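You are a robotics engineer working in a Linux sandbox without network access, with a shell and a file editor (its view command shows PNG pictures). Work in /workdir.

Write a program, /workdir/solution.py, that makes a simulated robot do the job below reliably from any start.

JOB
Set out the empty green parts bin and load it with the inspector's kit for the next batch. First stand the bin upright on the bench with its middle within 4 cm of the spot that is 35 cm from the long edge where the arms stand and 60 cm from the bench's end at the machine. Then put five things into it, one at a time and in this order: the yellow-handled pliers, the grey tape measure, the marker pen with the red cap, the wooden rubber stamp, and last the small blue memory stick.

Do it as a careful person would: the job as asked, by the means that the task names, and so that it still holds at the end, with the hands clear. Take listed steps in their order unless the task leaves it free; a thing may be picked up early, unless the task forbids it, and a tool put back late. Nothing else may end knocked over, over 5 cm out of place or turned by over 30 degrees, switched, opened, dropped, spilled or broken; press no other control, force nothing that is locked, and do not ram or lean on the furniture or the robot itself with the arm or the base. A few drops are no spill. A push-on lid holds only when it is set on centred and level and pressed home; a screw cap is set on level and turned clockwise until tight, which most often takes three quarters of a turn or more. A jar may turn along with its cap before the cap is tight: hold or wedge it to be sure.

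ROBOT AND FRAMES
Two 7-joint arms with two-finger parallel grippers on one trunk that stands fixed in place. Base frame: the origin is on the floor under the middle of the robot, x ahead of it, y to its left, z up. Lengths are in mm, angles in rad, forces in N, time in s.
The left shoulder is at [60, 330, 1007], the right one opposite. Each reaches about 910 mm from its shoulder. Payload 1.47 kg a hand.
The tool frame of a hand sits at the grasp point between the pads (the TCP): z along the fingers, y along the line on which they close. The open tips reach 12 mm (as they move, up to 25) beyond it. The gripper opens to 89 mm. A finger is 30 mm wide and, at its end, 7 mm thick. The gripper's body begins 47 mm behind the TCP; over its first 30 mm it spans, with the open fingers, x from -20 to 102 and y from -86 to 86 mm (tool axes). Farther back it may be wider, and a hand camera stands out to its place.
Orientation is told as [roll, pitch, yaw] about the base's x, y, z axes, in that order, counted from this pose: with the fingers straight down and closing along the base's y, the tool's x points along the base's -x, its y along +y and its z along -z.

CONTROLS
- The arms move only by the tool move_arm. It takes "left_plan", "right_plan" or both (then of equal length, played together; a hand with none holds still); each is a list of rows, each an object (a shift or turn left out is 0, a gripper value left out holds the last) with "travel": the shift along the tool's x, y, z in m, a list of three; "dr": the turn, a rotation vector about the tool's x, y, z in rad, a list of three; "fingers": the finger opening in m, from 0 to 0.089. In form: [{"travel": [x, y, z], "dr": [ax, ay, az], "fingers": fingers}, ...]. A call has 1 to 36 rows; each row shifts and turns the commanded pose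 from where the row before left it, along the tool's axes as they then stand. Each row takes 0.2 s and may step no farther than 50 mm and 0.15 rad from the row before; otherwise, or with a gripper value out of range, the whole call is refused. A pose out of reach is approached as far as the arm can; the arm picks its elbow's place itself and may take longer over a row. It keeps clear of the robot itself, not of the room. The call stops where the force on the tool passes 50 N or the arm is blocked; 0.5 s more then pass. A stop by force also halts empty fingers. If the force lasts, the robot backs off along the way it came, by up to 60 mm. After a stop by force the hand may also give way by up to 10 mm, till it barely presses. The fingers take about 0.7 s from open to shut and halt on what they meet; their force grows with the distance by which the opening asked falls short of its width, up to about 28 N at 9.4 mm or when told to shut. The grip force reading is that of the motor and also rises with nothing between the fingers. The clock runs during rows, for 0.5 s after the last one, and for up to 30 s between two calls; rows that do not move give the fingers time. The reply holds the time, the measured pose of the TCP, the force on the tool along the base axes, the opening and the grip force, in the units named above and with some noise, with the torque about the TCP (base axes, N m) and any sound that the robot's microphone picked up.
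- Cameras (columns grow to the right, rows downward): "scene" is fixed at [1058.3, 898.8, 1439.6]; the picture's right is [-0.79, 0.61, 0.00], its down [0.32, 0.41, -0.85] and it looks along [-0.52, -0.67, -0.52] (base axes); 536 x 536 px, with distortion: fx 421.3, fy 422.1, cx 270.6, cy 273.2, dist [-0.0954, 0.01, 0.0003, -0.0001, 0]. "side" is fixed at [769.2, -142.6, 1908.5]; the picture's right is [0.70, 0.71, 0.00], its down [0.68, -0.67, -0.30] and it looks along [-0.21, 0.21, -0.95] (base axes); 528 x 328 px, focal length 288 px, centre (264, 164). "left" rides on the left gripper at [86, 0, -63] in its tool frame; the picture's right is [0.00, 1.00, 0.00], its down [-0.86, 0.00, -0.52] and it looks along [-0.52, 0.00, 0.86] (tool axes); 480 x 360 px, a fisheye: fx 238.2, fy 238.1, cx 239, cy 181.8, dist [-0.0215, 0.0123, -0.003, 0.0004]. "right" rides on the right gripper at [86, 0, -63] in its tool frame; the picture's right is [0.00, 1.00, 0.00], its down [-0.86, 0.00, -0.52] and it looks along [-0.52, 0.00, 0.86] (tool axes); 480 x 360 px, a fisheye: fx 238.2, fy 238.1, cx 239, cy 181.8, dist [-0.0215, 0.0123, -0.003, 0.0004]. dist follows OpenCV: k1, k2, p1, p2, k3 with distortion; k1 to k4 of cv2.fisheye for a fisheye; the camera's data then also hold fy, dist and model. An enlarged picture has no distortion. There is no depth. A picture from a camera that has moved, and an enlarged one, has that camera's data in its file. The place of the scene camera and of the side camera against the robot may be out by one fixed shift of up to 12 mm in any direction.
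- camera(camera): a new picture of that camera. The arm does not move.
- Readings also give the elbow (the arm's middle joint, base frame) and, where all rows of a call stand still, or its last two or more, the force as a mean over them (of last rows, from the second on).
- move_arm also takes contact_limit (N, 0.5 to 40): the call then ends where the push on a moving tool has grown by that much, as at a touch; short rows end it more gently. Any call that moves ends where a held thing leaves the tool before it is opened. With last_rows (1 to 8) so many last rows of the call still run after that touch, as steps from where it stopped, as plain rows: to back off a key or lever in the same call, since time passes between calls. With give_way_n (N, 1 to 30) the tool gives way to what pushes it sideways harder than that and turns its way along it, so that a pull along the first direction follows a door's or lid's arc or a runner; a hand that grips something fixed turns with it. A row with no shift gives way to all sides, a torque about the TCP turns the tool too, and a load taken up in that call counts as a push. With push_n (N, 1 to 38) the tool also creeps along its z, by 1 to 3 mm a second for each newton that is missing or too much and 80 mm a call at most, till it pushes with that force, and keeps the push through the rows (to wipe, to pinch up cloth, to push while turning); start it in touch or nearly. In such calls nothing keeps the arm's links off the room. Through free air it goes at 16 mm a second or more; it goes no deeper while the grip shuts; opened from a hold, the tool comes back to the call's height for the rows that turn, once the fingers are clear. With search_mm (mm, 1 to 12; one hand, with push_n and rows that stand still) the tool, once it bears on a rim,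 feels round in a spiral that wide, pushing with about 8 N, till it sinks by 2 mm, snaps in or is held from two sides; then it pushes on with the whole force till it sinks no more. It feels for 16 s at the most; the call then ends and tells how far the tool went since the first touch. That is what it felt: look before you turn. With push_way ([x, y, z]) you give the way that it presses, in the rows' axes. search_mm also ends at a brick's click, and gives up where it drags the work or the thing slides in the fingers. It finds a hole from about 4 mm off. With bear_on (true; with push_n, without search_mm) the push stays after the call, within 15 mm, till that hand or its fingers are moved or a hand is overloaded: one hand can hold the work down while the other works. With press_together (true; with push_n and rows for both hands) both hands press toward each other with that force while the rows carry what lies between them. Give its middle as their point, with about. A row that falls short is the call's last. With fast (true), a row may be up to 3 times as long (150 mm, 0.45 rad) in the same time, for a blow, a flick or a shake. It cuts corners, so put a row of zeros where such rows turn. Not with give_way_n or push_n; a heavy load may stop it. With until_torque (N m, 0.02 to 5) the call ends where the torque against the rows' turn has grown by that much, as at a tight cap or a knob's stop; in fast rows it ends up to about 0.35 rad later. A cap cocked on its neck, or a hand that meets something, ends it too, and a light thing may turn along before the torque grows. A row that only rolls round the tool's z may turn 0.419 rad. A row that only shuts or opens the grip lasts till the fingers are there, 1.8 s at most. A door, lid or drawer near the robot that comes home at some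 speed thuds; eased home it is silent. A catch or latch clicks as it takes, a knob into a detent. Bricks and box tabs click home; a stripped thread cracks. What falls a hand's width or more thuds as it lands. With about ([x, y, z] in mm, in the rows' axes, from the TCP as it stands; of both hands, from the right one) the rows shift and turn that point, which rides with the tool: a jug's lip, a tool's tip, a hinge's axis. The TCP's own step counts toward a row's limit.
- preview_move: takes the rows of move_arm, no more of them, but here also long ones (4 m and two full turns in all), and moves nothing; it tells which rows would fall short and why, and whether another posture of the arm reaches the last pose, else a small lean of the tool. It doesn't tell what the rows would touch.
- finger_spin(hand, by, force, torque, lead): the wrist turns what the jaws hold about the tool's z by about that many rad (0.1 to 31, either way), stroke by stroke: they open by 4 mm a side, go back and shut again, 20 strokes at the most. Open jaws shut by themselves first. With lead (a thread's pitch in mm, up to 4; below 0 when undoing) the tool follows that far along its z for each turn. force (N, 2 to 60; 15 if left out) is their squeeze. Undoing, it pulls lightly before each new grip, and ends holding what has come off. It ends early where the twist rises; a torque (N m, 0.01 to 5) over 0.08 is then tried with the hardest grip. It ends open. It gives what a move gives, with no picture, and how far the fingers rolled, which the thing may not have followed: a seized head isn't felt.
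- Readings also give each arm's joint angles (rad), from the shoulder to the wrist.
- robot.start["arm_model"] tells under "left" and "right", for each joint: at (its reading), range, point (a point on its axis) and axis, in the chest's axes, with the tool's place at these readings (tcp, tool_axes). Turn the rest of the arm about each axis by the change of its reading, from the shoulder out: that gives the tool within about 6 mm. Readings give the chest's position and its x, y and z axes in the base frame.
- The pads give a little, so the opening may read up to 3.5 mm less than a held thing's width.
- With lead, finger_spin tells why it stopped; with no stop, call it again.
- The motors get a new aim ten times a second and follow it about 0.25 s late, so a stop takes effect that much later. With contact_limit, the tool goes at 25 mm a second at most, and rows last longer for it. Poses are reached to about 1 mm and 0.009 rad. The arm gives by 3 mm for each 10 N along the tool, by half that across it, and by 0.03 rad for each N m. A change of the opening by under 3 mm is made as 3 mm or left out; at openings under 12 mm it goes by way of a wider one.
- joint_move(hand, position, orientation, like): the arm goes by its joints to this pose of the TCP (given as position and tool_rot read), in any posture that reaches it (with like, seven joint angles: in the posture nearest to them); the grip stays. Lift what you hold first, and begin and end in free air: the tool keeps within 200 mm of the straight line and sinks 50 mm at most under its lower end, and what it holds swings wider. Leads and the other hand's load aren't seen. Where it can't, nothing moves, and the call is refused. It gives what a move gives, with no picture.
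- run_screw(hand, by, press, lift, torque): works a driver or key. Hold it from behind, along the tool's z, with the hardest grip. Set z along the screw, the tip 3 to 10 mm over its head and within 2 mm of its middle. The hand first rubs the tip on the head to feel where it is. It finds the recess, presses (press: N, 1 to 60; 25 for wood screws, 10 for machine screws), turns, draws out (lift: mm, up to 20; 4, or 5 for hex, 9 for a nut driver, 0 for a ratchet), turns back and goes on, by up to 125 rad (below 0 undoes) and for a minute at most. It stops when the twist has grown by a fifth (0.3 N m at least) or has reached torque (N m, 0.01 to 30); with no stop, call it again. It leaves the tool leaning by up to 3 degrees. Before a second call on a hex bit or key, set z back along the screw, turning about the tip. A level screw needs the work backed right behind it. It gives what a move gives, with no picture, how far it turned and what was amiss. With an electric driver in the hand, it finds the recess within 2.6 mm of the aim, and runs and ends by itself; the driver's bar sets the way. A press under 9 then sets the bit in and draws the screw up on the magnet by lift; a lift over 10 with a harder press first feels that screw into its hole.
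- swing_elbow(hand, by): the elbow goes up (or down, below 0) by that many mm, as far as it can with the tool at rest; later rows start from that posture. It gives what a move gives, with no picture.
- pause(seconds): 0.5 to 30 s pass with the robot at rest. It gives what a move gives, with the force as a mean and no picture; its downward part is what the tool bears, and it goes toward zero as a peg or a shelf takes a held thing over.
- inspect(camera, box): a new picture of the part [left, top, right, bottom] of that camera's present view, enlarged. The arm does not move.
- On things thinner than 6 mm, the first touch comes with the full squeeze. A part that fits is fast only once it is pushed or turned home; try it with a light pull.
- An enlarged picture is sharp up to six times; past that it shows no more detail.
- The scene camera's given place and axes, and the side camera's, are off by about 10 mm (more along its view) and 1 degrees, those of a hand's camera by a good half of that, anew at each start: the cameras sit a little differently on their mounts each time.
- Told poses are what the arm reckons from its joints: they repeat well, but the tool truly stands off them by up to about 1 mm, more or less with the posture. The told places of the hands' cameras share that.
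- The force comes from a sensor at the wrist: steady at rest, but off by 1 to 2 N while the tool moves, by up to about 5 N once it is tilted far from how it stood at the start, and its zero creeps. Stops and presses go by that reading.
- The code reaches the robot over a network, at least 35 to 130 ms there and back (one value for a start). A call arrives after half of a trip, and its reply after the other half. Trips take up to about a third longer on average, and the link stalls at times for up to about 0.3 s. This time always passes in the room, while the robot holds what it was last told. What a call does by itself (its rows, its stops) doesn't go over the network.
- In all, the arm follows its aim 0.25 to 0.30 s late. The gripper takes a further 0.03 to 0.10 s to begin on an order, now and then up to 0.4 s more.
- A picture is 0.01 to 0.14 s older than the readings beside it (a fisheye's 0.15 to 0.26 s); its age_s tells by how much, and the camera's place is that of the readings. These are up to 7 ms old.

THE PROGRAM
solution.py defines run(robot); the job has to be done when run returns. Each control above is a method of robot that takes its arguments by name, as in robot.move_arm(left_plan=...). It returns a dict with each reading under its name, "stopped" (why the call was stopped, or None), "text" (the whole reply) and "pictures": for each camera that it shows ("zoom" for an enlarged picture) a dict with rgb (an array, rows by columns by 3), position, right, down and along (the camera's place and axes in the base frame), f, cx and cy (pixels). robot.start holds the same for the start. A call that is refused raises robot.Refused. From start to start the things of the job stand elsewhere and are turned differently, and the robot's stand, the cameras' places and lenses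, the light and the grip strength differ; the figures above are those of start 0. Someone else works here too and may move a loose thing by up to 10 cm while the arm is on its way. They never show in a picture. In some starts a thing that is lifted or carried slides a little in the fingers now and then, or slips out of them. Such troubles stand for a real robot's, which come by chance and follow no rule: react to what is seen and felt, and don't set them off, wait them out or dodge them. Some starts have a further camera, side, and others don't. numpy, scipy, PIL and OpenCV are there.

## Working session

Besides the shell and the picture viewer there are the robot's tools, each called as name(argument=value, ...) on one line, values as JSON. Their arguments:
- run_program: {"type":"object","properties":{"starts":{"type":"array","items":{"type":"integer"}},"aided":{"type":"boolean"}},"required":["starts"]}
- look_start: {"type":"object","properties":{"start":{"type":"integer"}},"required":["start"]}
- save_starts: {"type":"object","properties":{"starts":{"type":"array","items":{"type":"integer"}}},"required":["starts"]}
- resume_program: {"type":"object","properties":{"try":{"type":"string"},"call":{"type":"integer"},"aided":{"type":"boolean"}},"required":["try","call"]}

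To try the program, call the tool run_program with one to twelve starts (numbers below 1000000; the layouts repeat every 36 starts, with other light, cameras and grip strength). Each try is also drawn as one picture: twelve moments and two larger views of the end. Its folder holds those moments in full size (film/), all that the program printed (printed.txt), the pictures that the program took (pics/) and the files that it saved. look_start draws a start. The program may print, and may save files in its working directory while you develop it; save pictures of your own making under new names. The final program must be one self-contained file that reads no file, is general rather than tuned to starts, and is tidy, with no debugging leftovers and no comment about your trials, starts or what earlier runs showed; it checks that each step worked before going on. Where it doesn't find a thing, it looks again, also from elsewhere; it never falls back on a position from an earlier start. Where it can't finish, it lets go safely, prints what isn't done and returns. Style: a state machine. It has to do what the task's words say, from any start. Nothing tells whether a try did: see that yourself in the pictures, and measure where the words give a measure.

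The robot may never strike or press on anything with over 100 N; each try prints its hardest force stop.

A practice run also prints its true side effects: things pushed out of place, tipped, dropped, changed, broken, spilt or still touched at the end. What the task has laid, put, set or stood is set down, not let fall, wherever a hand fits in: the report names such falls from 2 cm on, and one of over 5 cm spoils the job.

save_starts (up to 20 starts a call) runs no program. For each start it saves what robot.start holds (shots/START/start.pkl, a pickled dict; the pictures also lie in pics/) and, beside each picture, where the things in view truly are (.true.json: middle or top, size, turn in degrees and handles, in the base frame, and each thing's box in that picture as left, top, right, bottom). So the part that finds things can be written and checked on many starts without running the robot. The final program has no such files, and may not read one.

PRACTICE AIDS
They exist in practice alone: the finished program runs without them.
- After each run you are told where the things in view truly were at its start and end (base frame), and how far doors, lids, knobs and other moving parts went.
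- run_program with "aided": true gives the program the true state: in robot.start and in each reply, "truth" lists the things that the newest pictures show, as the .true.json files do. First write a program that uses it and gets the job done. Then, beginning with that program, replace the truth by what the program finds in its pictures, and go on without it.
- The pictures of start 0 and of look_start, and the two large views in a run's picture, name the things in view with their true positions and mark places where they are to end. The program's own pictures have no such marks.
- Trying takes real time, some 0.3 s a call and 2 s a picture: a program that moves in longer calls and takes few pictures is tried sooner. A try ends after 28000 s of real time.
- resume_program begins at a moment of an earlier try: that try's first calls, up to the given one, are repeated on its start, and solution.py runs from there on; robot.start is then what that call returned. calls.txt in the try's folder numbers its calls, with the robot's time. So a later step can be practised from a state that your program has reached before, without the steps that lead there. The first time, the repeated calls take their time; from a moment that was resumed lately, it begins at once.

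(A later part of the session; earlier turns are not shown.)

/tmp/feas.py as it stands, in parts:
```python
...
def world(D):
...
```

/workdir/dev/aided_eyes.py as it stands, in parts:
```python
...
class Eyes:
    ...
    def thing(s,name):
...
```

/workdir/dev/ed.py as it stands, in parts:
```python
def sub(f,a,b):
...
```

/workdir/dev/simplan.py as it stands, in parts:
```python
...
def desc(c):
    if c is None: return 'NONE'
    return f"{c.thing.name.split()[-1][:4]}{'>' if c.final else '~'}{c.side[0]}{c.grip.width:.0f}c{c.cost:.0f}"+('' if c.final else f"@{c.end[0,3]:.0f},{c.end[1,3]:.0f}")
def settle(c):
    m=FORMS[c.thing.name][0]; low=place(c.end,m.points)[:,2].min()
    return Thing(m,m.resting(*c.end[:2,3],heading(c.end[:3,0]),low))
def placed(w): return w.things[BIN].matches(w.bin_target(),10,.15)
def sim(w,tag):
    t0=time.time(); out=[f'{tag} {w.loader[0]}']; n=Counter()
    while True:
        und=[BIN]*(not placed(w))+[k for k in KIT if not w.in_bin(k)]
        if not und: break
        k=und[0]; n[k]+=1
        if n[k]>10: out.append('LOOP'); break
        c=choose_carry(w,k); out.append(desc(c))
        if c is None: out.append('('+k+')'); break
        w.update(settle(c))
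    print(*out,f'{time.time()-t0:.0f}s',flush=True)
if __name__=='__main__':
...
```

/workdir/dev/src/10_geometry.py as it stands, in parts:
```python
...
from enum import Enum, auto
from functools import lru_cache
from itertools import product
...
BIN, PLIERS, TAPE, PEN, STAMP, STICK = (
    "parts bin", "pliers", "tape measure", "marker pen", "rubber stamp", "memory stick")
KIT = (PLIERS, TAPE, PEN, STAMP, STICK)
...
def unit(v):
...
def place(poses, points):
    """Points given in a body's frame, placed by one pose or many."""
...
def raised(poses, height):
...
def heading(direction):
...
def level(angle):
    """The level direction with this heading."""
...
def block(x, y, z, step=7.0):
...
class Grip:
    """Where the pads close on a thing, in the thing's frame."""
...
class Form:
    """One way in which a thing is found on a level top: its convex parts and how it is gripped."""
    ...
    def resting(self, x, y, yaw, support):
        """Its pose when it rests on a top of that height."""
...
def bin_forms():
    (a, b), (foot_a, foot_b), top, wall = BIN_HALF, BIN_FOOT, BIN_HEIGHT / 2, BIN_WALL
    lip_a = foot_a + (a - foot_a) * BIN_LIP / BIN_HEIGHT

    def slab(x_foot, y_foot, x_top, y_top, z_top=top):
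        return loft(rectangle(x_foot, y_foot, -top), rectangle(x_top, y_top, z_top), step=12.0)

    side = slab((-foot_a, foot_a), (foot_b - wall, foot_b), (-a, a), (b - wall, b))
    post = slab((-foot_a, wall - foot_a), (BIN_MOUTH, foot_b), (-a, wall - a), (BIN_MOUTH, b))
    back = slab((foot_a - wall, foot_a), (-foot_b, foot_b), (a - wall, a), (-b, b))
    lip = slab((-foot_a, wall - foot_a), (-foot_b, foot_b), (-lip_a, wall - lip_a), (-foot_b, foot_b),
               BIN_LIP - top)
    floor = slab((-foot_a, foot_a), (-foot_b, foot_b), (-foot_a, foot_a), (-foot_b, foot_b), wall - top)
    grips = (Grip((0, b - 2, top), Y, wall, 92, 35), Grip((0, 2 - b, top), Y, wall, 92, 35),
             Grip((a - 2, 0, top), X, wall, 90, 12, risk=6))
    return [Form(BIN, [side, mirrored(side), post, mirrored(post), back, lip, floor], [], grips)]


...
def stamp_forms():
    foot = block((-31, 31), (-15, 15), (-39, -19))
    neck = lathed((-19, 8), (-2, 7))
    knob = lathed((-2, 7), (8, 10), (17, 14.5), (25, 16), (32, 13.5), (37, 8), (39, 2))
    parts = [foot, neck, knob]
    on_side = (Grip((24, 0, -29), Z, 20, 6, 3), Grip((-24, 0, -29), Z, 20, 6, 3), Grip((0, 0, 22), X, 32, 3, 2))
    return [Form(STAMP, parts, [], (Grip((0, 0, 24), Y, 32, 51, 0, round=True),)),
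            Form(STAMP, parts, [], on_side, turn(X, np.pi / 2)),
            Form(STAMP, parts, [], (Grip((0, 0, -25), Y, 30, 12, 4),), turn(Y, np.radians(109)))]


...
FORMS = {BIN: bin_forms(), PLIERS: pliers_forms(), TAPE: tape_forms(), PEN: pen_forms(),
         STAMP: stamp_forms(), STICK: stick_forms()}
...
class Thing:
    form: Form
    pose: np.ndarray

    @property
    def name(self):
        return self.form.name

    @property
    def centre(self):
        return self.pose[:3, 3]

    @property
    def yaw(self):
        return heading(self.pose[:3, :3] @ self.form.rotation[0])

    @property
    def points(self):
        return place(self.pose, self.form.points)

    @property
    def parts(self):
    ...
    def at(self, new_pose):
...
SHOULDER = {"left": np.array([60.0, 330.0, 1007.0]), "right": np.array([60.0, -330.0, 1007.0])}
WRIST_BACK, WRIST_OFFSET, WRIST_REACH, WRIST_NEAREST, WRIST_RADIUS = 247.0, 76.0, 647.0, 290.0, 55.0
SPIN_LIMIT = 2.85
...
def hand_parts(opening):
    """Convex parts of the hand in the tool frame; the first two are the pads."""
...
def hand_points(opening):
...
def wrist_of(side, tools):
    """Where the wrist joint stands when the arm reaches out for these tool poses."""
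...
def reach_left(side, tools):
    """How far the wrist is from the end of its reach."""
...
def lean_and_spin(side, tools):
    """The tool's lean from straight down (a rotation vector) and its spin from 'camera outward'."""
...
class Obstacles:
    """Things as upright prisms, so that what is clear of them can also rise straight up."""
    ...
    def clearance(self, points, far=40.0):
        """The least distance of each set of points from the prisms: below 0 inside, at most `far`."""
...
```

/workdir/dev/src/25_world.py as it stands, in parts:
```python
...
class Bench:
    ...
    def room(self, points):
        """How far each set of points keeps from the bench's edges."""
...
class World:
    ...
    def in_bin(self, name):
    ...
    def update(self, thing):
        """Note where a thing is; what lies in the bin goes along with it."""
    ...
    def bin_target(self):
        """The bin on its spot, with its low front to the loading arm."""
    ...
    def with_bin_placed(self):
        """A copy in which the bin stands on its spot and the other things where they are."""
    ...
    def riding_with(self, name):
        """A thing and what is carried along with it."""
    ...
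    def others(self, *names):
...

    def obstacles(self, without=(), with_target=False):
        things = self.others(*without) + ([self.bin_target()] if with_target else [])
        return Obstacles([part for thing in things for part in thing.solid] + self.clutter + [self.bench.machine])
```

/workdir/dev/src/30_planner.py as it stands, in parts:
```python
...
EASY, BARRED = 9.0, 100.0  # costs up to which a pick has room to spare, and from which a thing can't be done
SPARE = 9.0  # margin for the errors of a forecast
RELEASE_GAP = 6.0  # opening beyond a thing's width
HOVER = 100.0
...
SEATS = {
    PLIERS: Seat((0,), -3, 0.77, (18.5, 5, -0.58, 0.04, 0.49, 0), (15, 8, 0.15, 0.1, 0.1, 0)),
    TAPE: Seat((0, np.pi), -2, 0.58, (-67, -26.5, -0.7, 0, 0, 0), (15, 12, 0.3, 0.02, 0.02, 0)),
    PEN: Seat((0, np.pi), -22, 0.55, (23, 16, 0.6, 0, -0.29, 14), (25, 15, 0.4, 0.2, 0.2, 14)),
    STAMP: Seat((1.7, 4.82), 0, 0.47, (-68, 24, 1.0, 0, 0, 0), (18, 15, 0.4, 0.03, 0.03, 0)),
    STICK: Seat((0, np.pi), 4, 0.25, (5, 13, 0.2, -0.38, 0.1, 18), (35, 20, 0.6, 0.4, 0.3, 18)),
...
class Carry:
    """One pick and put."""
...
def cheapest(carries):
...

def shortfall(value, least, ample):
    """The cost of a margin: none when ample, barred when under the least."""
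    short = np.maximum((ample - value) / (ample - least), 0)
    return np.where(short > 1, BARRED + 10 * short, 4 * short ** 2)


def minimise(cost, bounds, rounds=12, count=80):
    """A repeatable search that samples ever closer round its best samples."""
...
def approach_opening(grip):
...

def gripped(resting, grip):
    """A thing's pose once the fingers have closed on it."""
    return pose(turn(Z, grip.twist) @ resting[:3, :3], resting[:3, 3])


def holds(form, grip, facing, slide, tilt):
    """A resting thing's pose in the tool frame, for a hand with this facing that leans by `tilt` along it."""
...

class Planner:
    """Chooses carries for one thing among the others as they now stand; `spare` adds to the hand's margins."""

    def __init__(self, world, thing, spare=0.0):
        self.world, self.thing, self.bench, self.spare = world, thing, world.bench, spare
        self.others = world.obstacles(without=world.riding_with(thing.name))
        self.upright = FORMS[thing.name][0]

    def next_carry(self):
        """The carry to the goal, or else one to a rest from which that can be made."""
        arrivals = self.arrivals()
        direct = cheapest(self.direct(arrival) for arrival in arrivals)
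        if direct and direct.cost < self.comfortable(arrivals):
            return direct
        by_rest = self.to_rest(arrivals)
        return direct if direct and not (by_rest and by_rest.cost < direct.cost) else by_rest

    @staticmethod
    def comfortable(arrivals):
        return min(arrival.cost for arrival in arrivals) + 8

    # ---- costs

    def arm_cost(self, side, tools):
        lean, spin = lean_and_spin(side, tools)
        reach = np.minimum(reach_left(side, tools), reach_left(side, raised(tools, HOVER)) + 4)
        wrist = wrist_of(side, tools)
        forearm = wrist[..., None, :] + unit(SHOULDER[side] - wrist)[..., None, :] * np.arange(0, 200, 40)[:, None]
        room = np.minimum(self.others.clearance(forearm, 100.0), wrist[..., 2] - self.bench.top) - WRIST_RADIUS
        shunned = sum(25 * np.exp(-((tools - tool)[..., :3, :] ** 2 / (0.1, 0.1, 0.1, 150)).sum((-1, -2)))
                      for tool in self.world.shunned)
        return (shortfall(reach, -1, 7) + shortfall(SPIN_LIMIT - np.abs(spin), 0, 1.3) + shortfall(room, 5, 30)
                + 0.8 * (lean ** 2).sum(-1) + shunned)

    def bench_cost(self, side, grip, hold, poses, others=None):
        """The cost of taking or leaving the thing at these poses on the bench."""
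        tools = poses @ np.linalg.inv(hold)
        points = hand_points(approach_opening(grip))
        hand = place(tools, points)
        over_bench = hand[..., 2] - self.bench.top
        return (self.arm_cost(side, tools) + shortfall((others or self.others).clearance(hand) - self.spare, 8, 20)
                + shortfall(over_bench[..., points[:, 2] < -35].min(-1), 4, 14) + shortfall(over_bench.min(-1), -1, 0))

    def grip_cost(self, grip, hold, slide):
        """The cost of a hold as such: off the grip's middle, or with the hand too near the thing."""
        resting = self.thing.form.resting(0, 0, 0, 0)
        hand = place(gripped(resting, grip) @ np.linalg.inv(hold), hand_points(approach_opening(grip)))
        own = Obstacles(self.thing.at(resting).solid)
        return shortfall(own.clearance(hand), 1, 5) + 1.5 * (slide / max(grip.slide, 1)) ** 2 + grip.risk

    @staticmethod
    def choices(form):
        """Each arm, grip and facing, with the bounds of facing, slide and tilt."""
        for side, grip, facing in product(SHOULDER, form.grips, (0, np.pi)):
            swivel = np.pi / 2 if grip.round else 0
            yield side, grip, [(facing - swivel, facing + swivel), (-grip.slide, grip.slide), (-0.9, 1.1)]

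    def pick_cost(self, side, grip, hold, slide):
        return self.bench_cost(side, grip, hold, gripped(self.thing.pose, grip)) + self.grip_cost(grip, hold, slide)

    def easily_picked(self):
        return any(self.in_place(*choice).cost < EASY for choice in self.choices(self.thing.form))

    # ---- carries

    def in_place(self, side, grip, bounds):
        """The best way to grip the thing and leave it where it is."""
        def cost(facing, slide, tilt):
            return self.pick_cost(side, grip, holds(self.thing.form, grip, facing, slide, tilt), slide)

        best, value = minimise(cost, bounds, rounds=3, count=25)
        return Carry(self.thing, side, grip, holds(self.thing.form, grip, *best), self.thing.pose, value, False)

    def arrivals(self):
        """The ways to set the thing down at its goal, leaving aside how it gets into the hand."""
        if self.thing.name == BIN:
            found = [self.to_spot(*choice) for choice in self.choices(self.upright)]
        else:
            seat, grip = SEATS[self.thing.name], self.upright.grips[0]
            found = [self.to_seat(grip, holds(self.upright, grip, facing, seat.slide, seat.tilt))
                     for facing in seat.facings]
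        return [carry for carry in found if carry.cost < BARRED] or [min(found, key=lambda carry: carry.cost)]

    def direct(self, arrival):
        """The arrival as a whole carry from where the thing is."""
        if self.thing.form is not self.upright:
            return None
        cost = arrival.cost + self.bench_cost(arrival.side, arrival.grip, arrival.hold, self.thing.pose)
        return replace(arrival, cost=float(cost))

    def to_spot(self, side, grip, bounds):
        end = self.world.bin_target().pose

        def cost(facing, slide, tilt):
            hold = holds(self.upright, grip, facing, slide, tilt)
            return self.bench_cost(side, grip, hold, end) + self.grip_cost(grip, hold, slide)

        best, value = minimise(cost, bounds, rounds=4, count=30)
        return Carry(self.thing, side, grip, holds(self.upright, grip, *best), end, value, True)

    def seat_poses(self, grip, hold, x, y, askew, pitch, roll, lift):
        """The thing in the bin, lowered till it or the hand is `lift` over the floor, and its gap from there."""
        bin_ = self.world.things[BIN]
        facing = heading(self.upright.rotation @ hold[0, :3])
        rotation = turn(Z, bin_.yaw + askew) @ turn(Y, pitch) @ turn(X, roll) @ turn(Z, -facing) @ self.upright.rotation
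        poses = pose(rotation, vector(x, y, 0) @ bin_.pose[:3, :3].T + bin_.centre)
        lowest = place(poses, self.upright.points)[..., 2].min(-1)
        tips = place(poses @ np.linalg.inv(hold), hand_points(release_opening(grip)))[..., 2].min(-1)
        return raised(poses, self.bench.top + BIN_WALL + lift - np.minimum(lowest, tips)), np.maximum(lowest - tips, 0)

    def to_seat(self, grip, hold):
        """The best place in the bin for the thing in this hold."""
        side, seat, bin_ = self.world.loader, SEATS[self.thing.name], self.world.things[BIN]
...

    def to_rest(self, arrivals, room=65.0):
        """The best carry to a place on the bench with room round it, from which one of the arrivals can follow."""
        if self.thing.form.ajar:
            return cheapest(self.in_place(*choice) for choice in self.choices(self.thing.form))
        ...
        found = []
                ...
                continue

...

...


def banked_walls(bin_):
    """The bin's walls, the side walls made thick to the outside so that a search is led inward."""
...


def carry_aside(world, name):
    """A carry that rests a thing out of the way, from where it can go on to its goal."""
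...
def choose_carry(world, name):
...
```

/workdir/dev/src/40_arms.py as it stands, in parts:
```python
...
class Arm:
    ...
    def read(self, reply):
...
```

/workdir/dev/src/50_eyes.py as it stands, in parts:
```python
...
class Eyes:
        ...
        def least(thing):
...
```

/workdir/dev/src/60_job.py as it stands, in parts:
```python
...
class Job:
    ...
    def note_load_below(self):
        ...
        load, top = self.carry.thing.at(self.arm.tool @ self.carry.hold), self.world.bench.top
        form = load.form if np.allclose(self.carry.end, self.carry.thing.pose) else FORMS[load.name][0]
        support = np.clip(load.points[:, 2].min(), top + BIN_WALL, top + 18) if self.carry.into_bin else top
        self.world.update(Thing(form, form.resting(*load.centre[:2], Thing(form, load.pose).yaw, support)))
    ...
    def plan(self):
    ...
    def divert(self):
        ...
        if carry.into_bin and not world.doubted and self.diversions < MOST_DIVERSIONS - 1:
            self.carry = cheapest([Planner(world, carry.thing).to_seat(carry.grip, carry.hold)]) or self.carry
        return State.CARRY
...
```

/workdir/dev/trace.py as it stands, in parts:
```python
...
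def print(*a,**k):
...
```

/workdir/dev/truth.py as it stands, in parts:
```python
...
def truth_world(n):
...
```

```bash
cd /workdir/dev; export OMP_NUM_THREADS=1; cat > stress.py <<'E'
__name__='x'; exec(open('/workdir/dev/simplan.py').read())
def free(w,th,gap=2):
    o=w.others(th.name)
    return Obstacles([p for t in o for p in t.parts]).clearance(th.points*(1,1,0)+(0,0,700))>gap and Obstacles(th.parts).clearance(np.vstack([t.points for t in o])*(1,1,0)+(0,0,700))>gap and w.bench.room(th.centre[None])>15
def scatter(w,k,rng,a,b,r,anyform):
    for _ in range(200):
        f=FORMS[k][rng.integers(len(FORMS[k]))] if anyform and rng.random()<.6 else FORMS[k][0]
        p=a+(b-a)*rng.random()+r*np.sqrt(rng.random())*level(rng.uniform(0,7))
        th=Thing(f,f.resting(p[0],p[1],w.things[k].yaw+rng.uniform(-1,1)*(np.pi if anyform else 1.5),720))
        if free(w,th,2 if anyform else 10): w.update(th); return f"[{k.split()[-1][:4]} f{FORMS[k].index(f)} {p[0]:.0f},{p[1]:.0f},{np.degrees(th.yaw):.0f}]"
    return ''
def stress(seed):
    rng=np.random.default_rng(seed); w=truth_world(seed%36); t0=time.time(); out=[f'{seed} {w.loader[0]}']; n=Counter()
    k=(BIN,PLIERS)[rng.integers(2)]; out.append(scatter(w,k,rng,w.things[k].centre,w.things[k].centre,100,False))
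    victim=KIT[rng.integers(5)]; res='ok'
    while True:
        und=[BIN]*(not placed(w))+[k for k in KIT if not w.in_bin(k)]
        if not und: break
        k=und[0]; n[k]+=1
        if n[k]>10: res='LOOP'; break
        if k==victim: victim=None; out.append(scatter(w,k,rng,w.things[k].centre,w.things[BIN].centre,70,True))
        c=choose_carry(w,k); out.append(desc(c))
        if c is None: res='NONE'; break
        w.update(settle(c))
    if res!='ok': pickle.dump((w.bench.corner,w.loader,{k:(FORMS[k].index(t.form),t.pose) for k,t in w.things.items()},w.loaded),open(f'/tmp/stress_{seed}.pkl','wb'))
    print(res,*out,f'{time.time()-t0:.0f}s',flush=True)
for s in map(int,sys.argv[1:]): stress(s)
E
python stress.py $(seq 0 49) > /tmp/e1 2>&1 & python stress.py $(seq 50 99) > /tmp/e2 2>&1; wait; cat /tmp/e1 /tmp/e2 | cut -d' ' -f1 | sort | uniq -c; cat /tmp/e1 /tmp/e2 | grep -v ^ok;  cat /tmp/e1 /tmp/e2 | grep '^ok.*\].*\].*bin~'
```

```text
     14 LOOP
     86 ok
LOOP 1 r [bin f0 856,85,55] bin~r3c2@827,32 bin>r3c1 plie>r50c3 meas~r71c6@851,-322 meas>r32c1 [pen f0 760,-230,175] bin~r3c2@857,-23 bin>r3c1 bin~r3c2@857,-23 bin>r3c1 bin~r3c2@857,-23 bin>r3c1 bin~r3c2@857,-23 bin>r3c1 bin~r3c2@857,-23 bin>r3c1 bin~r3c2@857,-23 bin>r3c1 bin~r3c2@857,-23 bin>r3c1 bin~r3c2@857,-23 bin>r3c1 bin~r3c2@857,-23 28s
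LOOP 7 r [plie f0 575,-131,-14] stic~r58c4@707,-218 bin>l3c0 plie>r50c5 meas>r32c1 pen>r17c2 [stam f2 584,42,109] bin~l3c2@820,238 bin>l3c0 bin~l3c2@820,238 bin>l3c0 bin~l3c2@820,238 bin>l3c0 bin~l3c2@820,238 bin>l3c0 bin~l3c2@820,238 bin>l3c0 bin~l3c2@820,238 bin>l3c0 bin~l3c2@820,238 bin>l3c0 bin~l3c2@820,238 bin>l3c0 bin~l3c2@820,238 39s
LOOP 8 r [plie f0 584,-100,-32] stic~r18c3@727,-206 bin>l3c4 plie>r50c4 [meas f1 798,-136,13] bin~l3c2@794,303 bin>l3c0 bin~l3c2@794,303 bin>l3c0 bin~l3c2@794,303 bin>l3c0 bin~l3c2@794,303 bin>l3c0 bin~l3c2@794,303 bin>l3c0 bin~l3c2@794,303 bin>l3c0 bin~l3c2@794,303 bin>l3c0 bin~l3c2@794,303 bin>l3c0 bin~l3c2@794,303 29s
LOOP 15 r [plie f0 744,39,-79] plie~l50c4@596,-93 bin>l3c0 plie>r50c3 meas~r71c5@817,-391 meas>r32c1 pen>r17c2 [stam f2 675,62,-174] bin~l3c2@820,300 bin>l3c0 bin~l3c2@820,300 bin>l3c0 bin~l3c2@820,300 bin>l3c0 bin~l3c2@820,300 bin>l3c0 bin~l3c2@820,300 bin>l3c0 bin~l3c2@820,300 bin>l3c0 bin~l3c2@820,300 bin>l3c0 bin~l3c2@820,300 bin>l3c0 bin~l3c2@820,300 28s
LOOP 21 r [bin f0 865,229,-166] bin~l3c1@810,232 bin>l3c0 plie>r50c3 meas~r71c4@820,-294 meas>r32c1 pen>r17c1 [stam f2 583,124,134] bin~r3c2@820,-9 bin>r3c0 bin~r3c2@820,-9 bin>r3c0 bin~r3c2@820,-9 bin>r3c0 bin~r3c2@820,-9 bin>r3c0 bin~r3c2@820,-9 bin>r3c0 bin~r3c2@820,-9 bin>r3c0 bin~r3c2@820,-9 bin>r3c0 bin~r3c2@820,-9 bin>r3c0 bin~r3c2@820,-9 41s
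LOOP 24 r [bin f0 785,186,6] stic~r18c3@660,-226 bin>l3c0 plie>r50c3 [meas f1 946,-186,-105] bin~l3c2@766,339 bin>l3c0 bin~l3c2@766,339 bin>l3c0 bin~l3c2@766,339 bin>l3c0 bin~l3c2@766,339 bin>l3c0 bin~l3c2@766,339 bin>l3c0 bin~l3c2@766,339 bin>l3c0 bin~l3c2@766,339 bin>l3c0 bin~l3c2@766,339 bin>l3c0 bin~l3c2@766,339 28s
LOOP 37 r [bin f0 825,46,56] bin>r3c1 plie>r50c3 meas~r71c6@851,-322 meas>r32c1 pen>r17c2 [stam f2 630,33,99] bin~r3c3@863,-25 bin>r3c1 bin~r3c3@863,-25 bin>r3c1 bin~r3c3@863,-25 bin>r3c1 bin~r3c3@863,-25 bin>r3c1 bin~r3c3@863,-25 bin>r3c1 bin~r3c3@863,-25 bin>r3c1 bin~r3c3@863,-25 bin>r3c1 bin~r3c3@863,-25 bin>r3c1 bin~r3c3@863,-25 bin>r3c1 bin~r3c3@863,-25 44s
LOOP 40 r [plie f0 645,-117,-175] plie~r50c3@585,-146 bin>r3c0 plie>r50c3 meas>r32c1 pen>r17c1 [stam f2 634,53,88] bin~l3c3@820,250 bin>l3c1 bin~l3c3@820,250 bin>l3c1 bin~l3c3@820,250 bin>l3c1 bin~l3c3@820,250 bin>l3c1 bin~l3c3@820,250 bin>l3c1 bin~l3c3@820,250 bin>l3c1 bin~l3c3@820,250 bin>l3c1 bin~l3c3@820,250 bin>l3c1 bin~l3c3@820,250 41s
LOOP 43 r [plie f0 582,-133,-50] stic~r58c4@710,-229 bin>l3c0 plie>r50c3 meas>r32c1 pen>r17c2 [stam f2 570,41,-89] bin~l3c2@820,11 bin>l3c0 bin~l3c2@820,11 bin>l3c0 bin~l3c2@820,11 bin>l3c0 bin~l3c2@820,11 bin>l3c0 bin~l3c2@820,11 bin>l3c0 bin~l3c2@820,11 bin>l3c0 bin~l3c2@820,11 bin>l3c0 bin~l3c2@820,11 bin>l3c0 bin~l3c2@820,11 39s
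LOOP 60 r [bin f0 874,230,57] stic~r18c3@660,-226 bin~l3c1@820,234 bin>l3c0 plie>r50c3 [meas f1 823,-108,-155] bin~l3c2@786,326 bin>l3c0 bin~l3c2@786,326 bin>l3c0 bin~l3c2@786,326 bin>l3c0 bin~l3c2@786,326 bin>l3c0 bin~l3c2@786,326 bin>l3c0 bin~l3c2@786,326 bin>l3c0 bin~l3c2@786,326 bin>l3c0 bin~l3c2@786,326 25s
LOOP 71 r [plie f0 506,-97,-138] stic~l18c2@608,23 bin>l3c0 plie~l50c3@559,-129 plie>r50c3 [meas f1 819,-130,-4] bin~l3c2@819,157 bin>l3c0 bin~l3c2@819,157 bin>l3c0 bin~l3c2@819,157 bin>l3c0 bin~l3c2@819,157 bin>l3c0 bin~l3c2@819,157 bin>l3c0 bin~l3c2@819,157 bin>l3c0 bin~l3c2@819,157 bin>l3c0 bin~l3c2@819,157 bin>l3c0 bin~l3c2@819,157 30s
LOOP 86 r [plie f0 632,55,20] plie~l50c3@569,-10 stic~r18c2@763,-157 bin>l3c0 plie>r50c3 meas~r32c9@627,-58 meas>r32c1 pen>r17c2 [stam f2 646,137,-12] bin~l3c2@808,350 bin>l3c0 bin~l3c2@808,350 bin>l3c0 bin~l3c2@808,350 bin>l3c0 bin~l3c2@808,350 bin>l3c0 bin~l3c2@808,350 bin>l3c0 bin~l3c2@808,350 bin>l3c0 bin~l3c2@808,350 bin>l3c0 bin~l3c2@808,350 37s
LOOP 88 r [plie f0 571,-154,-138] bin~l3c0@763,241 bin>l3c0 plie>r50c3 [meas f1 826,-166,162] bin~l3c2@820,88 bin>l3c0 bin~l3c2@820,88 bin>l3c0 bin~l3c2@820,88 bin>l3c0 bin~l3c2@820,88 bin>l3c0 bin~l3c2@820,88 bin>l3c0 bin~l3c2@820,88 bin>l3c0 bin~l3c2@820,88 bin>l3c0 bin~l3c2@820,88 bin>l3c0 bin~l3c2@820,88 32s
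LOOP 94 r [bin f0 831,362,-29] bin>l3c4 plie>r50c3 [meas f1 799,-173,20] bin~l3c2@796,350 stic~l58c11@669,-152 bin>l3c0 stic~r18c2@670,-154 stic~r18c2@671,-154 stic~r18c2@673,-151 stic~r18c2@671,-151 stic~r18c2@670,-153 stic~r18c2@671,-149 stic~r18c2@672,-148 stic~r18c2@673,-149 stic~r18c2@673,-149 36s
ok 2 r [plie f0 726,98,88] plie~l50c4@576,35 stic~r18c2@664,-112 bin>l3c4 plie>r50c3 [meas f1 793,-102,-143] bin~l3c2@812,225 meas~l70c3@595,10 bin>l3c0 meas>r32c1 pen>r17c2 stam>r32c1 stic>r18c4 9s
ok 4 r [plie f0 640,-103,170] plie~r50c5@581,-140 bin>r3c0 plie>r50c3 meas>r32c1 pen>r17c1 stam>r32c1 [stic f0 794,-170,41] bin~r3c2@759,96 stic~r18c3@797,-226 bin>r3c0 stic>r18c2 6s
ok 16 r [plie f0 539,-52,-145] bin~l3c0@764,241 bin>l3c0 plie>r50c3 meas>r32c1 [pen f0 743,-127,3] stic~r58c8@704,-215 bin~l3c2@820,99 pen~r17c2@784,-279 bin>l3c0 pen>r17c1 stam>r32c1 stic>r18c2 7s
ok 48 r [bin f0 761,164,26] bin>l3c1 plie>r50c4 [meas f0 855,-168,-26] bin~r3c2@807,33 meas~r32c2@820,-281 bin>r3c0 meas>r32c1 pen>r17c2 stam>r32c1 stic~r18c4@748,-228 stic>r18c3 6s
ok 55 l [plie f0 582,4,90] bin~l3c1@812,201 bin>l3c1 plie~r50c3@615,-43 plie>l50c3 meas~r32c2@704,-71 meas>l32c1 pen~r17c2@625,-290 pen>l17c2 stam>l32c1 [stic f0 824,-42,120] bin~l3c2@867,237 stic~l18c6@721,-67 bin>l3c1 stic>l18c4 9s
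ok 67 r [plie f0 560,40,161] bin>l3c1 stam~l32c1@606,136 plie>r50c3 meas>r32c1 [pen f0 743,-240,-120] bin~r3c2@820,-2 stic~l58c8@661,-223 bin>r3c0 pen>r17c2 stam>r32c1 stic>r18c3 7s
```

```bash
cd /workdir/dev; export OMP_NUM_THREADS=1; python - <<'E'
from ed import sub
p='src/30_planner.py'
s=open(p).read(); i=s.index("class Planner:"); j=s.index("    def to_spot(")
s=s[:i]+'''class Planner:
    """Chooses carries for one thing among the others, bar the `ignored`; `spare` adds to the hand's margins."""

    def __init__(self, world, name, spare=0.0, ignored=()):
        self.world, self.thing, self.bench, self.spare = world, world.things[name], world.bench, spare
        self.left_out = [other for each in (name, *ignored) for other in world.riding_with(each)]
        self.others = world.obstacles(self.left_out)
        self.upright = FORMS[name][0]

    def onward(self):
        """The carry to the goal, or else one to a rest from which that can be made."""
        arrivals = self.arrivals()
        direct = cheapest(self.direct(arrival) for arrival in arrivals)
        if direct and direct.cost < min(arrival.cost for arrival in arrivals) + DETOUR:
            return direct
        return cheapest([direct, self.to_rest(arrivals)])

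    def aside(self, wanted=None):
        """A carry that rests the thing out of the way of the bin, and of the hand in a `wanted` carry."""
        arrivals = Planner(self.world.with_bin_placed(), self.thing.name).arrivals()
        hand = hand_parts(approach_opening(wanted.grip)) if wanted else []
        return self.to_rest(arrivals, [place(wanted.pick, part) for part in hand])

    def easily_picked(self):
        return any(self.in_place(*choice).cost < EASY for choice in self.choices(self.thing.form))

    # ---- costs

    def arm_cost(self, side, tools):
        lean, spin = lean_and_spin(side, tools)
        reach = np.minimum(reach_left(side, tools), reach_left(side, raised(tools, HOVER)) + 4)
        wrist = wrist_of(side, tools)
        forearm = wrist[..., None, :] + unit(SHOULDER[side] - wrist)[..., None, :] * np.arange(0, 200, 40)[:, None]
        room = np.minimum(self.others.clearance(forearm, 100.0), wrist[..., 2] - self.bench.top) - WRIST_RADIUS
        shunned = sum(25 * np.exp(-((tools - tool)[..., :3, :] ** 2 / (0.1, 0.1, 0.1, 150)).sum((-1, -2)))
                      for tool in self.world.shunned)
        return (shortfall(reach, -1, 7) + shortfall(SPIN_LIMIT - np.abs(spin), 0, 1.3) + shortfall(room, 5, 30)
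                + 0.8 * (lean ** 2).sum(-1) + shunned)

    def lean_cost(self, grip, hand):
        """The cost of a hand that leans so far that it comes near to the bench."""
        heights, body = hand[..., 2] - self.bench.top, hand_points(approach_opening(grip))[:, 2] < -35
        return shortfall(heights[..., body].min(-1), 4, 14) + shortfall(heights.min(-1), -1, 0)

    def bench_cost(self, side, grip, hold, poses, others=None):
        """The cost of taking or leaving the thing at these poses on the bench."""
        hand = open_hand(grip, hold, poses)
        return (self.arm_cost(side, poses @ np.linalg.inv(hold)) + self.lean_cost(grip, hand)
                + shortfall((others or self.others).clearance(hand) - self.spare, 8, 20))

    def grip_cost(self, grip, hold, slide):
        """The cost of a hold as such: off the grip's middle, or with the hand too near the thing."""
        resting = self.thing.form.resting(0, 0, 0, 0)
        gap = Obstacles(self.thing.at(resting).solid).clearance(open_hand(grip, hold, gripped(resting, grip)))
        return shortfall(gap, 1, 5) + 1.5 * (slide / max(grip.slide, 1)) ** 2 + grip.risk

    def pick_cost(self, side, grip, hold, slide):
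        return self.bench_cost(side, grip, hold, gripped(self.thing.pose, grip)) + self.grip_cost(grip, hold, slide)

    # ---- carries

    @staticmethod
    def choices(form):
        """Each arm, grip and facing, with the bounds of facing, slide and tilt."""
        for side, grip, facing in product(SHOULDER, form.grips, (0, np.pi)):
            swivel = np.pi / 2 if grip.round else 0
            yield side, grip, [(facing - swivel, facing + swivel), (-grip.slide, grip.slide), (-0.9, 1.1)]

    def best_hold(self, form, side, grip, bounds, cost, end, final=False):
        """The carry to `end` in the hold within the bounds for which `cost(hold, slide)` is least."""
        best, value = minimise(lambda facing, slide, tilt: cost(holds(form, grip, facing, slide, tilt), slide), bounds, 4, 30)
        return Carry(self.thing, side, grip, holds(form, grip, *best), end, value, final)

    def in_place(self, side, grip, bounds):
        """The best way to grip the thing and leave it where it is."""
        return self.best_hold(self.thing.form, side, grip, bounds, partial(self.pick_cost, side, grip), self.thing.pose)

    def righting(self, side, grip, bounds):
        """The best hold for standing a toppled thing up, wherever that is done."""
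        lying, standing = (form.resting(0, 0, 0, self.bench.top) for form in (self.thing.form, self.upright))

        def cost(hold, slide):
            leaning = sum(self.lean_cost(grip, open_hand(grip, hold, each)) for each in (lying, standing))
            return leaning + self.grip_cost(grip, hold, slide)

        return self.best_hold(self.thing.form, side, grip, bounds, cost, standing)

    def arrivals(self):
        """The ways to set the thing down at its goal, leaving aside how it gets into the hand."""
        if self.thing.name == BIN:
            found = [self.to_spot(*choice) for choice in self.choices(self.upright)]
        else:
            seat, grip = SEATS[self.thing.name], self.upright.grips[0]
            found = [self.to_seat(grip, holds(self.upright, grip, facing, seat.slide, seat.tilt))
                     for facing in seat.facings]
        return feasible(found)

    def direct(self, arrival):
        """The arrival as a whole carry from where the thing is."""
        if self.thing.form is not self.upright:
            return None
        cost = arrival.cost + self.bench_cost(arrival.side, arrival.grip, arrival.hold, self.thing.pose)
        return replace(arrival, cost=float(cost))

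'''+s[j:]
i=s.index("    def to_spot("); j=s.index("    def seat_poses")
s=s[:i]+'''    def to_spot(self, side, grip, bounds):
        target = self.world.bin_target()
        crowding = shortfall(self.others.clearance(target.points), 3, 15)

        def cost(hold, slide):
            return self.bench_cost(side, grip, hold, target.pose) + self.grip_cost(grip, hold, slide) + crowding

        return self.best_hold(self.upright, side, grip, bounds, cost, target.pose, final=True)

'''+s[j:]
i=s.index("    def to_rest("); j=s.index("def banked_walls")
s=s[:i]+'''    def to_rest(self, arrivals, reserved=()):
        """The next carry toward resting the thing upright and shut, ready for one of the arrivals."""
        form = self.thing.form
        if form.ajar:
            return cheapest(self.in_place(*choice) for choice in self.choices(form))
        carry = self.to_free_place(self.upright, arrivals, reserved)
        if carry or form is self.upright:
            return carry
        return self.to_free_place(form, feasible([self.righting(*choice) for choice in self.choices(form)]), reserved)

    def to_free_place(self, form, sequels, reserved):
        """The best carry to a free place on the bench, in this form, from which one of the sequels can follow."""
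        target = self.world.bin_target().parts if self.thing.name != BIN else []
        planned = self.world.obstacles(self.left_out, [*target, *reserved])
        (near, far), (first, last) = self.bench.rest_zone
        found = []
        for side, grip, bounds in self.choices(self.thing.form):
            if self.in_place(side, grip, bounds).cost >= BARRED:
                continue

            def cost(facing, slide, tilt, x, y, yaw):
                hold = holds(self.thing.form, grip, facing, slide, tilt)
                poses = form.resting(x, y, yaw, self.bench.top)
                load = place(poses, form.points)
                then = np.min([sequel.cost + self.bench_cost(sequel.side, sequel.grip, sequel.hold, poses, planned)
                               for sequel in sequels], 0)
                way = np.hypot(x - self.thing.centre[0], y - self.thing.centre[1])
                return (self.pick_cost(side, grip, hold, slide) + self.bench_cost(side, grip, hold, poses)
                        + shortfall(planned.clearance(load, 70.0), 15, 65) + shortfall(self.bench.room(load), 15, 45)
                        + np.minimum(then, 40 + then / 20) + way / 200)

            best, value = minimise(cost, bounds + [(near, far), (first, last), (-np.pi, np.pi)])
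            found.append(Carry(self.thing, side, grip, holds(self.thing.form, grip, *best[:3]),
                               form.resting(*best[3:], self.bench.top), value, False))
        return cheapest(found)


'''+s[j:]
i=s.index("def carry_aside")
s=s[:i]+'''def gap_between(thing, other):
    return Obstacles(other.parts).clearance(thing.points, 200.0)


def in_the_bins_way(world, name):
    """Whether a thing lies on the bin's spot, or so near that it would be hard to pick up later."""
    later = world.with_bin_placed()
    gap = gap_between(world.things[name], later.things[BIN])
    return gap < 25 or (gap < 150 and not Planner(later, name, SPARE).easily_picked())


def make_way_for(plan, world, name):
    """The carry that `plan` gives, with less margin if need be, or else one that moves a neighbour out of its way."""
    carry = plan(Planner(world, name)) or plan(Planner(world, name, -SPARE / 2))
    gaps = {other.name: gap_between(world.things[name], other) for other in world.others(name, *world.loaded)}
    neighbours = sorted((other for other in gaps if gaps[other] < 200), key=lambda other: (other == BIN, gaps[other]))
    for count, other in enumerate(neighbours, 1):
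        wanted = not carry and plan(Planner(world, name, ignored=neighbours[:count]))
        if wanted:
            carry = Planner(world, other).aside(wanted)
    return carry


def choose_carry(world, name):
    """The next carry toward getting a thing to its goal, or None; what is in the bin's way is moved first."""
    for other in KIT:
        if name == BIN and not world.in_bin(other) and in_the_bins_way(world, other):
            carry = make_way_for(Planner.aside, world, other)
            if carry:
                return carry
    return make_way_for(Planner.onward, world, name)
'''
open(p,'w').write(s)
sub(p,"""def shortfall(value""",'''def feasible(carries):
    """The carries that can be made, or else the one that comes nearest."""
    return [carry for carry in carries if carry.cost < BARRED] or [min(carries, key=lambda carry: carry.cost)]


def shortfall(value''')
sub(p,"""def gripped(resting""",'''def open_hand(grip, hold, poses):
    """The points of the hand, open round a thing at these poses."""
    return place(poses @ np.linalg.inv(hold), hand_points(approach_opening(grip)))


def gripped(resting''')
sub(p,"SPARE = 9.0","DETOUR = 8.0  # the cost that is worth a rest on the way\nSPARE = 9.0")
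sub('src/25_world.py',"""    def obstacles(self, without=(), with_target=False):
        things = self.others(*without) + ([self.bin_target()] if with_target else [])
        return Obstacles([part for thing in things for part in thing.solid] + self.clutter + [self.bench.machine])""","""    def obstacles(self, without=(), extra=()):
        parts = [part for thing in self.others(*without) for part in thing.solid]
        return Obstacles([*parts, *extra, *self.clutter, self.bench.machine])""")
g='src/10_geometry.py'
sub(g,"from functools import lru_cache","from functools import lru_cache, partial")
sub(g,"""    floor = slab((-foot_a, foot_a), (-foot_b, foot_b), (-foot_a, foot_a), (-foot_b, foot_b), wall - top)
""","""    floor = np.vstack([block((-foot_a, foot_a), (-y, y), (-top, wall - top), 20.0) for y in (foot_b, 42, 14)])
""")
sub(g,"""(Grip((0, 0, -25), Y, 30, 12, 4),), turn""","""on_end, turn""")
sub(g,"""    return [Form(STAMP, parts, [], (Grip((0, 0, 24)""","""    on_end = (Grip((0, 0, -25), Y, 30, 12, 4), Grip((0, 0, 23), Y, 32, 3, 2))
    return [Form(STAMP, parts, [], (Grip((0, 0, 24)""")
sub('src/60_job.py',"Planner(world, carry.thing)","Planner(world, carry.thing.name)")
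sub('src/60_job.py',"""        form = load.form if np.allclose(self.carry.end, self.carry.thing.pose) else FORMS[load.name][0]
""","""        form = self.carry.end_form
""")
sub(p,"""    @property
    def into_bin(self):
        return self.final and self.thing.name != BIN
""","""    @property
    def into_bin(self):
        return self.final and self.thing.name != BIN

    @property
    def end_form(self):
        \"\"\"The form in which the thing is left: as it was found, unless it is stood up.\"\"\"
        form = self.thing.form
        return form if self.end[2, :3] @ form.rotation[2] > 0.99 else FORMS[form.name][0]
""")
sub('simplan.py',"""    m=FORMS[c.thing.name][0]; low=place(c.end,m.points)[:,2].min()
    return Thing(m,m.resting(*c.end[:2,3],heading(c.end[:3,0]),low))""","""    m=FORMS[c.thing.name][0] if c.thing.form.ajar else c.end_form; low=place(c.end,m.points)[:,2].min()
    return Thing(m,m.resting(*c.end[:2,3],Thing(m,c.end).yaw,low))""")
sub('simplan.py',"f\"@{c.end[0,3]:.0f},{c.end[1,3]:.0f}\")","f\"@{c.end[0,3]:.0f},{c.end[1,3]:.0f}\"+('L' if c.end_form is not FORMS[c.thing.name][0] else ''))")
E
python stress.py $(seq 0 49) > /tmp/e1 2>&1 & python stress.py $(seq 50 99) > /tmp/e2 2>&1; wait; cat /tmp/e1 /tmp/e2 | cut -d' ' -f1 | sort | uniq -c; cat /tmp/e1 /tmp/e2 | grep -v ^ok;  cat /tmp/e1 /tmp/e2 | grep '^ok.*\].*\].*bin~' | sed 's/\].*\[/ [/'; cat /tmp/e1 /tmp/e2 | grep -o '\[\(stam\|meas\) f[12].*' | sed 's/ \(pen\|stic\)>.*//' 
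```

```text
      1 LOOP
      1 NONE
     98 ok
LOOP 1 r [bin f0 856,85,55] bin~r3c2@814,47 bin>r3c1 plie>r50c3 meas~r71c6@851,-322 meas>r32c1 [pen f0 760,-230,175] bin~r3c1@870,-57 bin~r3c1@858,-46 bin~r3c1@846,-38 bin~r3c1@845,-24 bin~r3c1@837,-12 bin~r3c1@839,-21 bin~r3c1@835,-20 bin~r3c1@832,-28 bin~r3c1@835,-27 32s
NONE 24 r [bin f0 785,186,6] stic~r18c3@660,-226 bin>l3c0 plie>r50c3 [meas f1 946,-186,-105] NONE 4s
ok 2 r [plie f0 726,98,88 [meas f1 793,-102,-143] bin~l3c2@820,228 meas~l70c3@598,3 bin>l3c0 meas>r32c1 pen>r17c2 stam>r32c1 stic>r18c4 10s
ok 4 r [plie f0 640,-103,170 [stic f0 794,-170,41] bin~r3c1@789,35 stic~r18c3@797,-226 bin>r3c0 stic>r18c2 6s
ok 8 r [plie f0 584,-100,-32 [meas f1 798,-136,13] bin~l3c1@820,103 meas~r67c1@643,-106L bin>l3c0 meas~r70c2@642,-105 meas>r32c1 pen>r17c2 stam>r32c1 stic>r18c4 13s
ok 16 r [plie f0 539,-52,-145 [pen f0 743,-127,3] bin~l3c2@803,52 pen~r17c4@599,-117 bin>l3c0 pen>r17c1 stam>r32c1 stic~r18c6@649,-209 stic>r18c2 9s
ok 48 r [bin f0 761,164,26 [meas f0 855,-168,-26] bin~r3c2@771,105 meas~r32c2@641,-137 bin>r3c0 meas>r32c1 pen>r17c2 stam>r32c1 stic~r18c4@748,-228 stic>r18c3 7s
ok 55 l [plie f0 582,4,90 [stic f0 824,-42,120] bin~l3c3@861,285 stic~l18c6@720,-58 bin>l3c1 stic>l18c4 9s
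ok 60 r [bin f0 874,230,57 [meas f1 823,-108,-155] bin~l3c1@819,104 meas~r67c1@634,-108L bin>l3c0 meas~r70c2@632,-107 meas>r32c1 pen>r17c2 stam>r32c1 stic>r18c4 13s
ok 71 r [plie f0 506,-97,-138 [meas f1 819,-130,-4] bin~l3c1@817,95 meas~r67c1@770,-176L bin>l3c0 meas~r70c2@770,-178 meas>r32c1 pen>r17c2 stam>r32c1 stic>r18c4 13s
[meas f1 793,-102,-143] bin~l3c2@820,228 meas~l70c3@598,3 bin>l3c0 meas>r32c1
[stam f2 584,42,109] stam~l32c3@592,57 stam>r32c1
[meas f1 798,-136,13] bin~l3c1@820,103 meas~r67c1@643,-106L bin>l3c0 meas~r70c2@642,-105 meas>r32c1
[meas f1 875,-234,-101] meas~r70c7@763,-407 meas>r32c1
[stam f2 675,62,-174] stam~r32c7@593,69L stam~r32c3@588,71 stam>r32c1
[stam f2 583,124,134] stam~l32c3@582,128 stam>r32c1 stic~r18c3@754,-199
[meas f1 946,-186,-105] NONE 4s
[stam f2 630,33,99] stam~l32c4@631,36 stam>r32c2 stic~r58c8@722,-251
[stam f2 634,53,88] stam~l32c3@630,51 stam>r32c1 stic~r18c3@694,-220
[stam f1 545,29,15] stam~l32c2@552,22 stam>r32c1
[stam f2 570,41,-89] stam~r32c3@574,46 stam>r32c1
[stam f1 647,124,-125] stam~l32c2@608,142 stam>r32c1
[meas f1 823,-108,-155] bin~l3c1@819,104 meas~r67c1@634,-108L bin>l3c0 meas~r70c2@632,-107 meas>r32c1
[meas f1 819,-130,-4] bin~l3c1@817,95 meas~r67c1@770,-176L bin>l3c0 meas~r70c2@770,-178 meas>r32c1
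[stam f1 613,63,-155] stam~l32c2@585,67 stam>r32c1
[stam f2 646,137,-12] stam~r30c1@637,141L stam~l32c4@616,129 stam>r32c1
[meas f1 826,-166,162] meas~r70c3@623,-242L meas~r70c2@621,-247 meas>r32c1
[meas f1 799,-173,20] meas~r67c4@655,-197L meas~r70c2@650,-197 meas>r32c1
```

```bash
cd /workdir/dev; ls; wc -l src/*; cat build.sh; ls /workdir/runs | tail -3
```

```text
aided_eyes.py
arr.py
build.sh
cam.py
colstat.py
e1.py
e2.py
e3.py
e4.py
e5.py
e6.py
ed.py
expl_common.py
kin.py
logs.py
mont.py
par.sh
simplan.py
src
src_v1
stress.py
trace.py
truth.py
vedge.py
vl.sh
vload.py
vlook.py
vrep.py
vsurvey.py
  400 src/10_geometry.py
  298 src/20_vision.py
   82 src/22_survey.py
  101 src/25_world.py
  348 src/30_planner.py
  161 src/40_arms.py
  134 src/50_eyes.py
  232 src/60_job.py
 1756 total
#!/bin/bash
cd /workdir/dev
python - $@ <<'P'
import sys,glob
parts=['10_geometry','20_vision','25_world','22_survey','30_planner','40_arms','50_eyes','60_job']
txt='\n\n'.join(open(f'src/{p}.py').read() for p in parts)
for extra in sys.argv[1:]:
    txt+='\n'+open(extra).read()
open('../solution.py','w').write(txt)
P
python -m py_compile ../solution.py && wc -l ../solution.py
012_start44
013_start38
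013_start44
```

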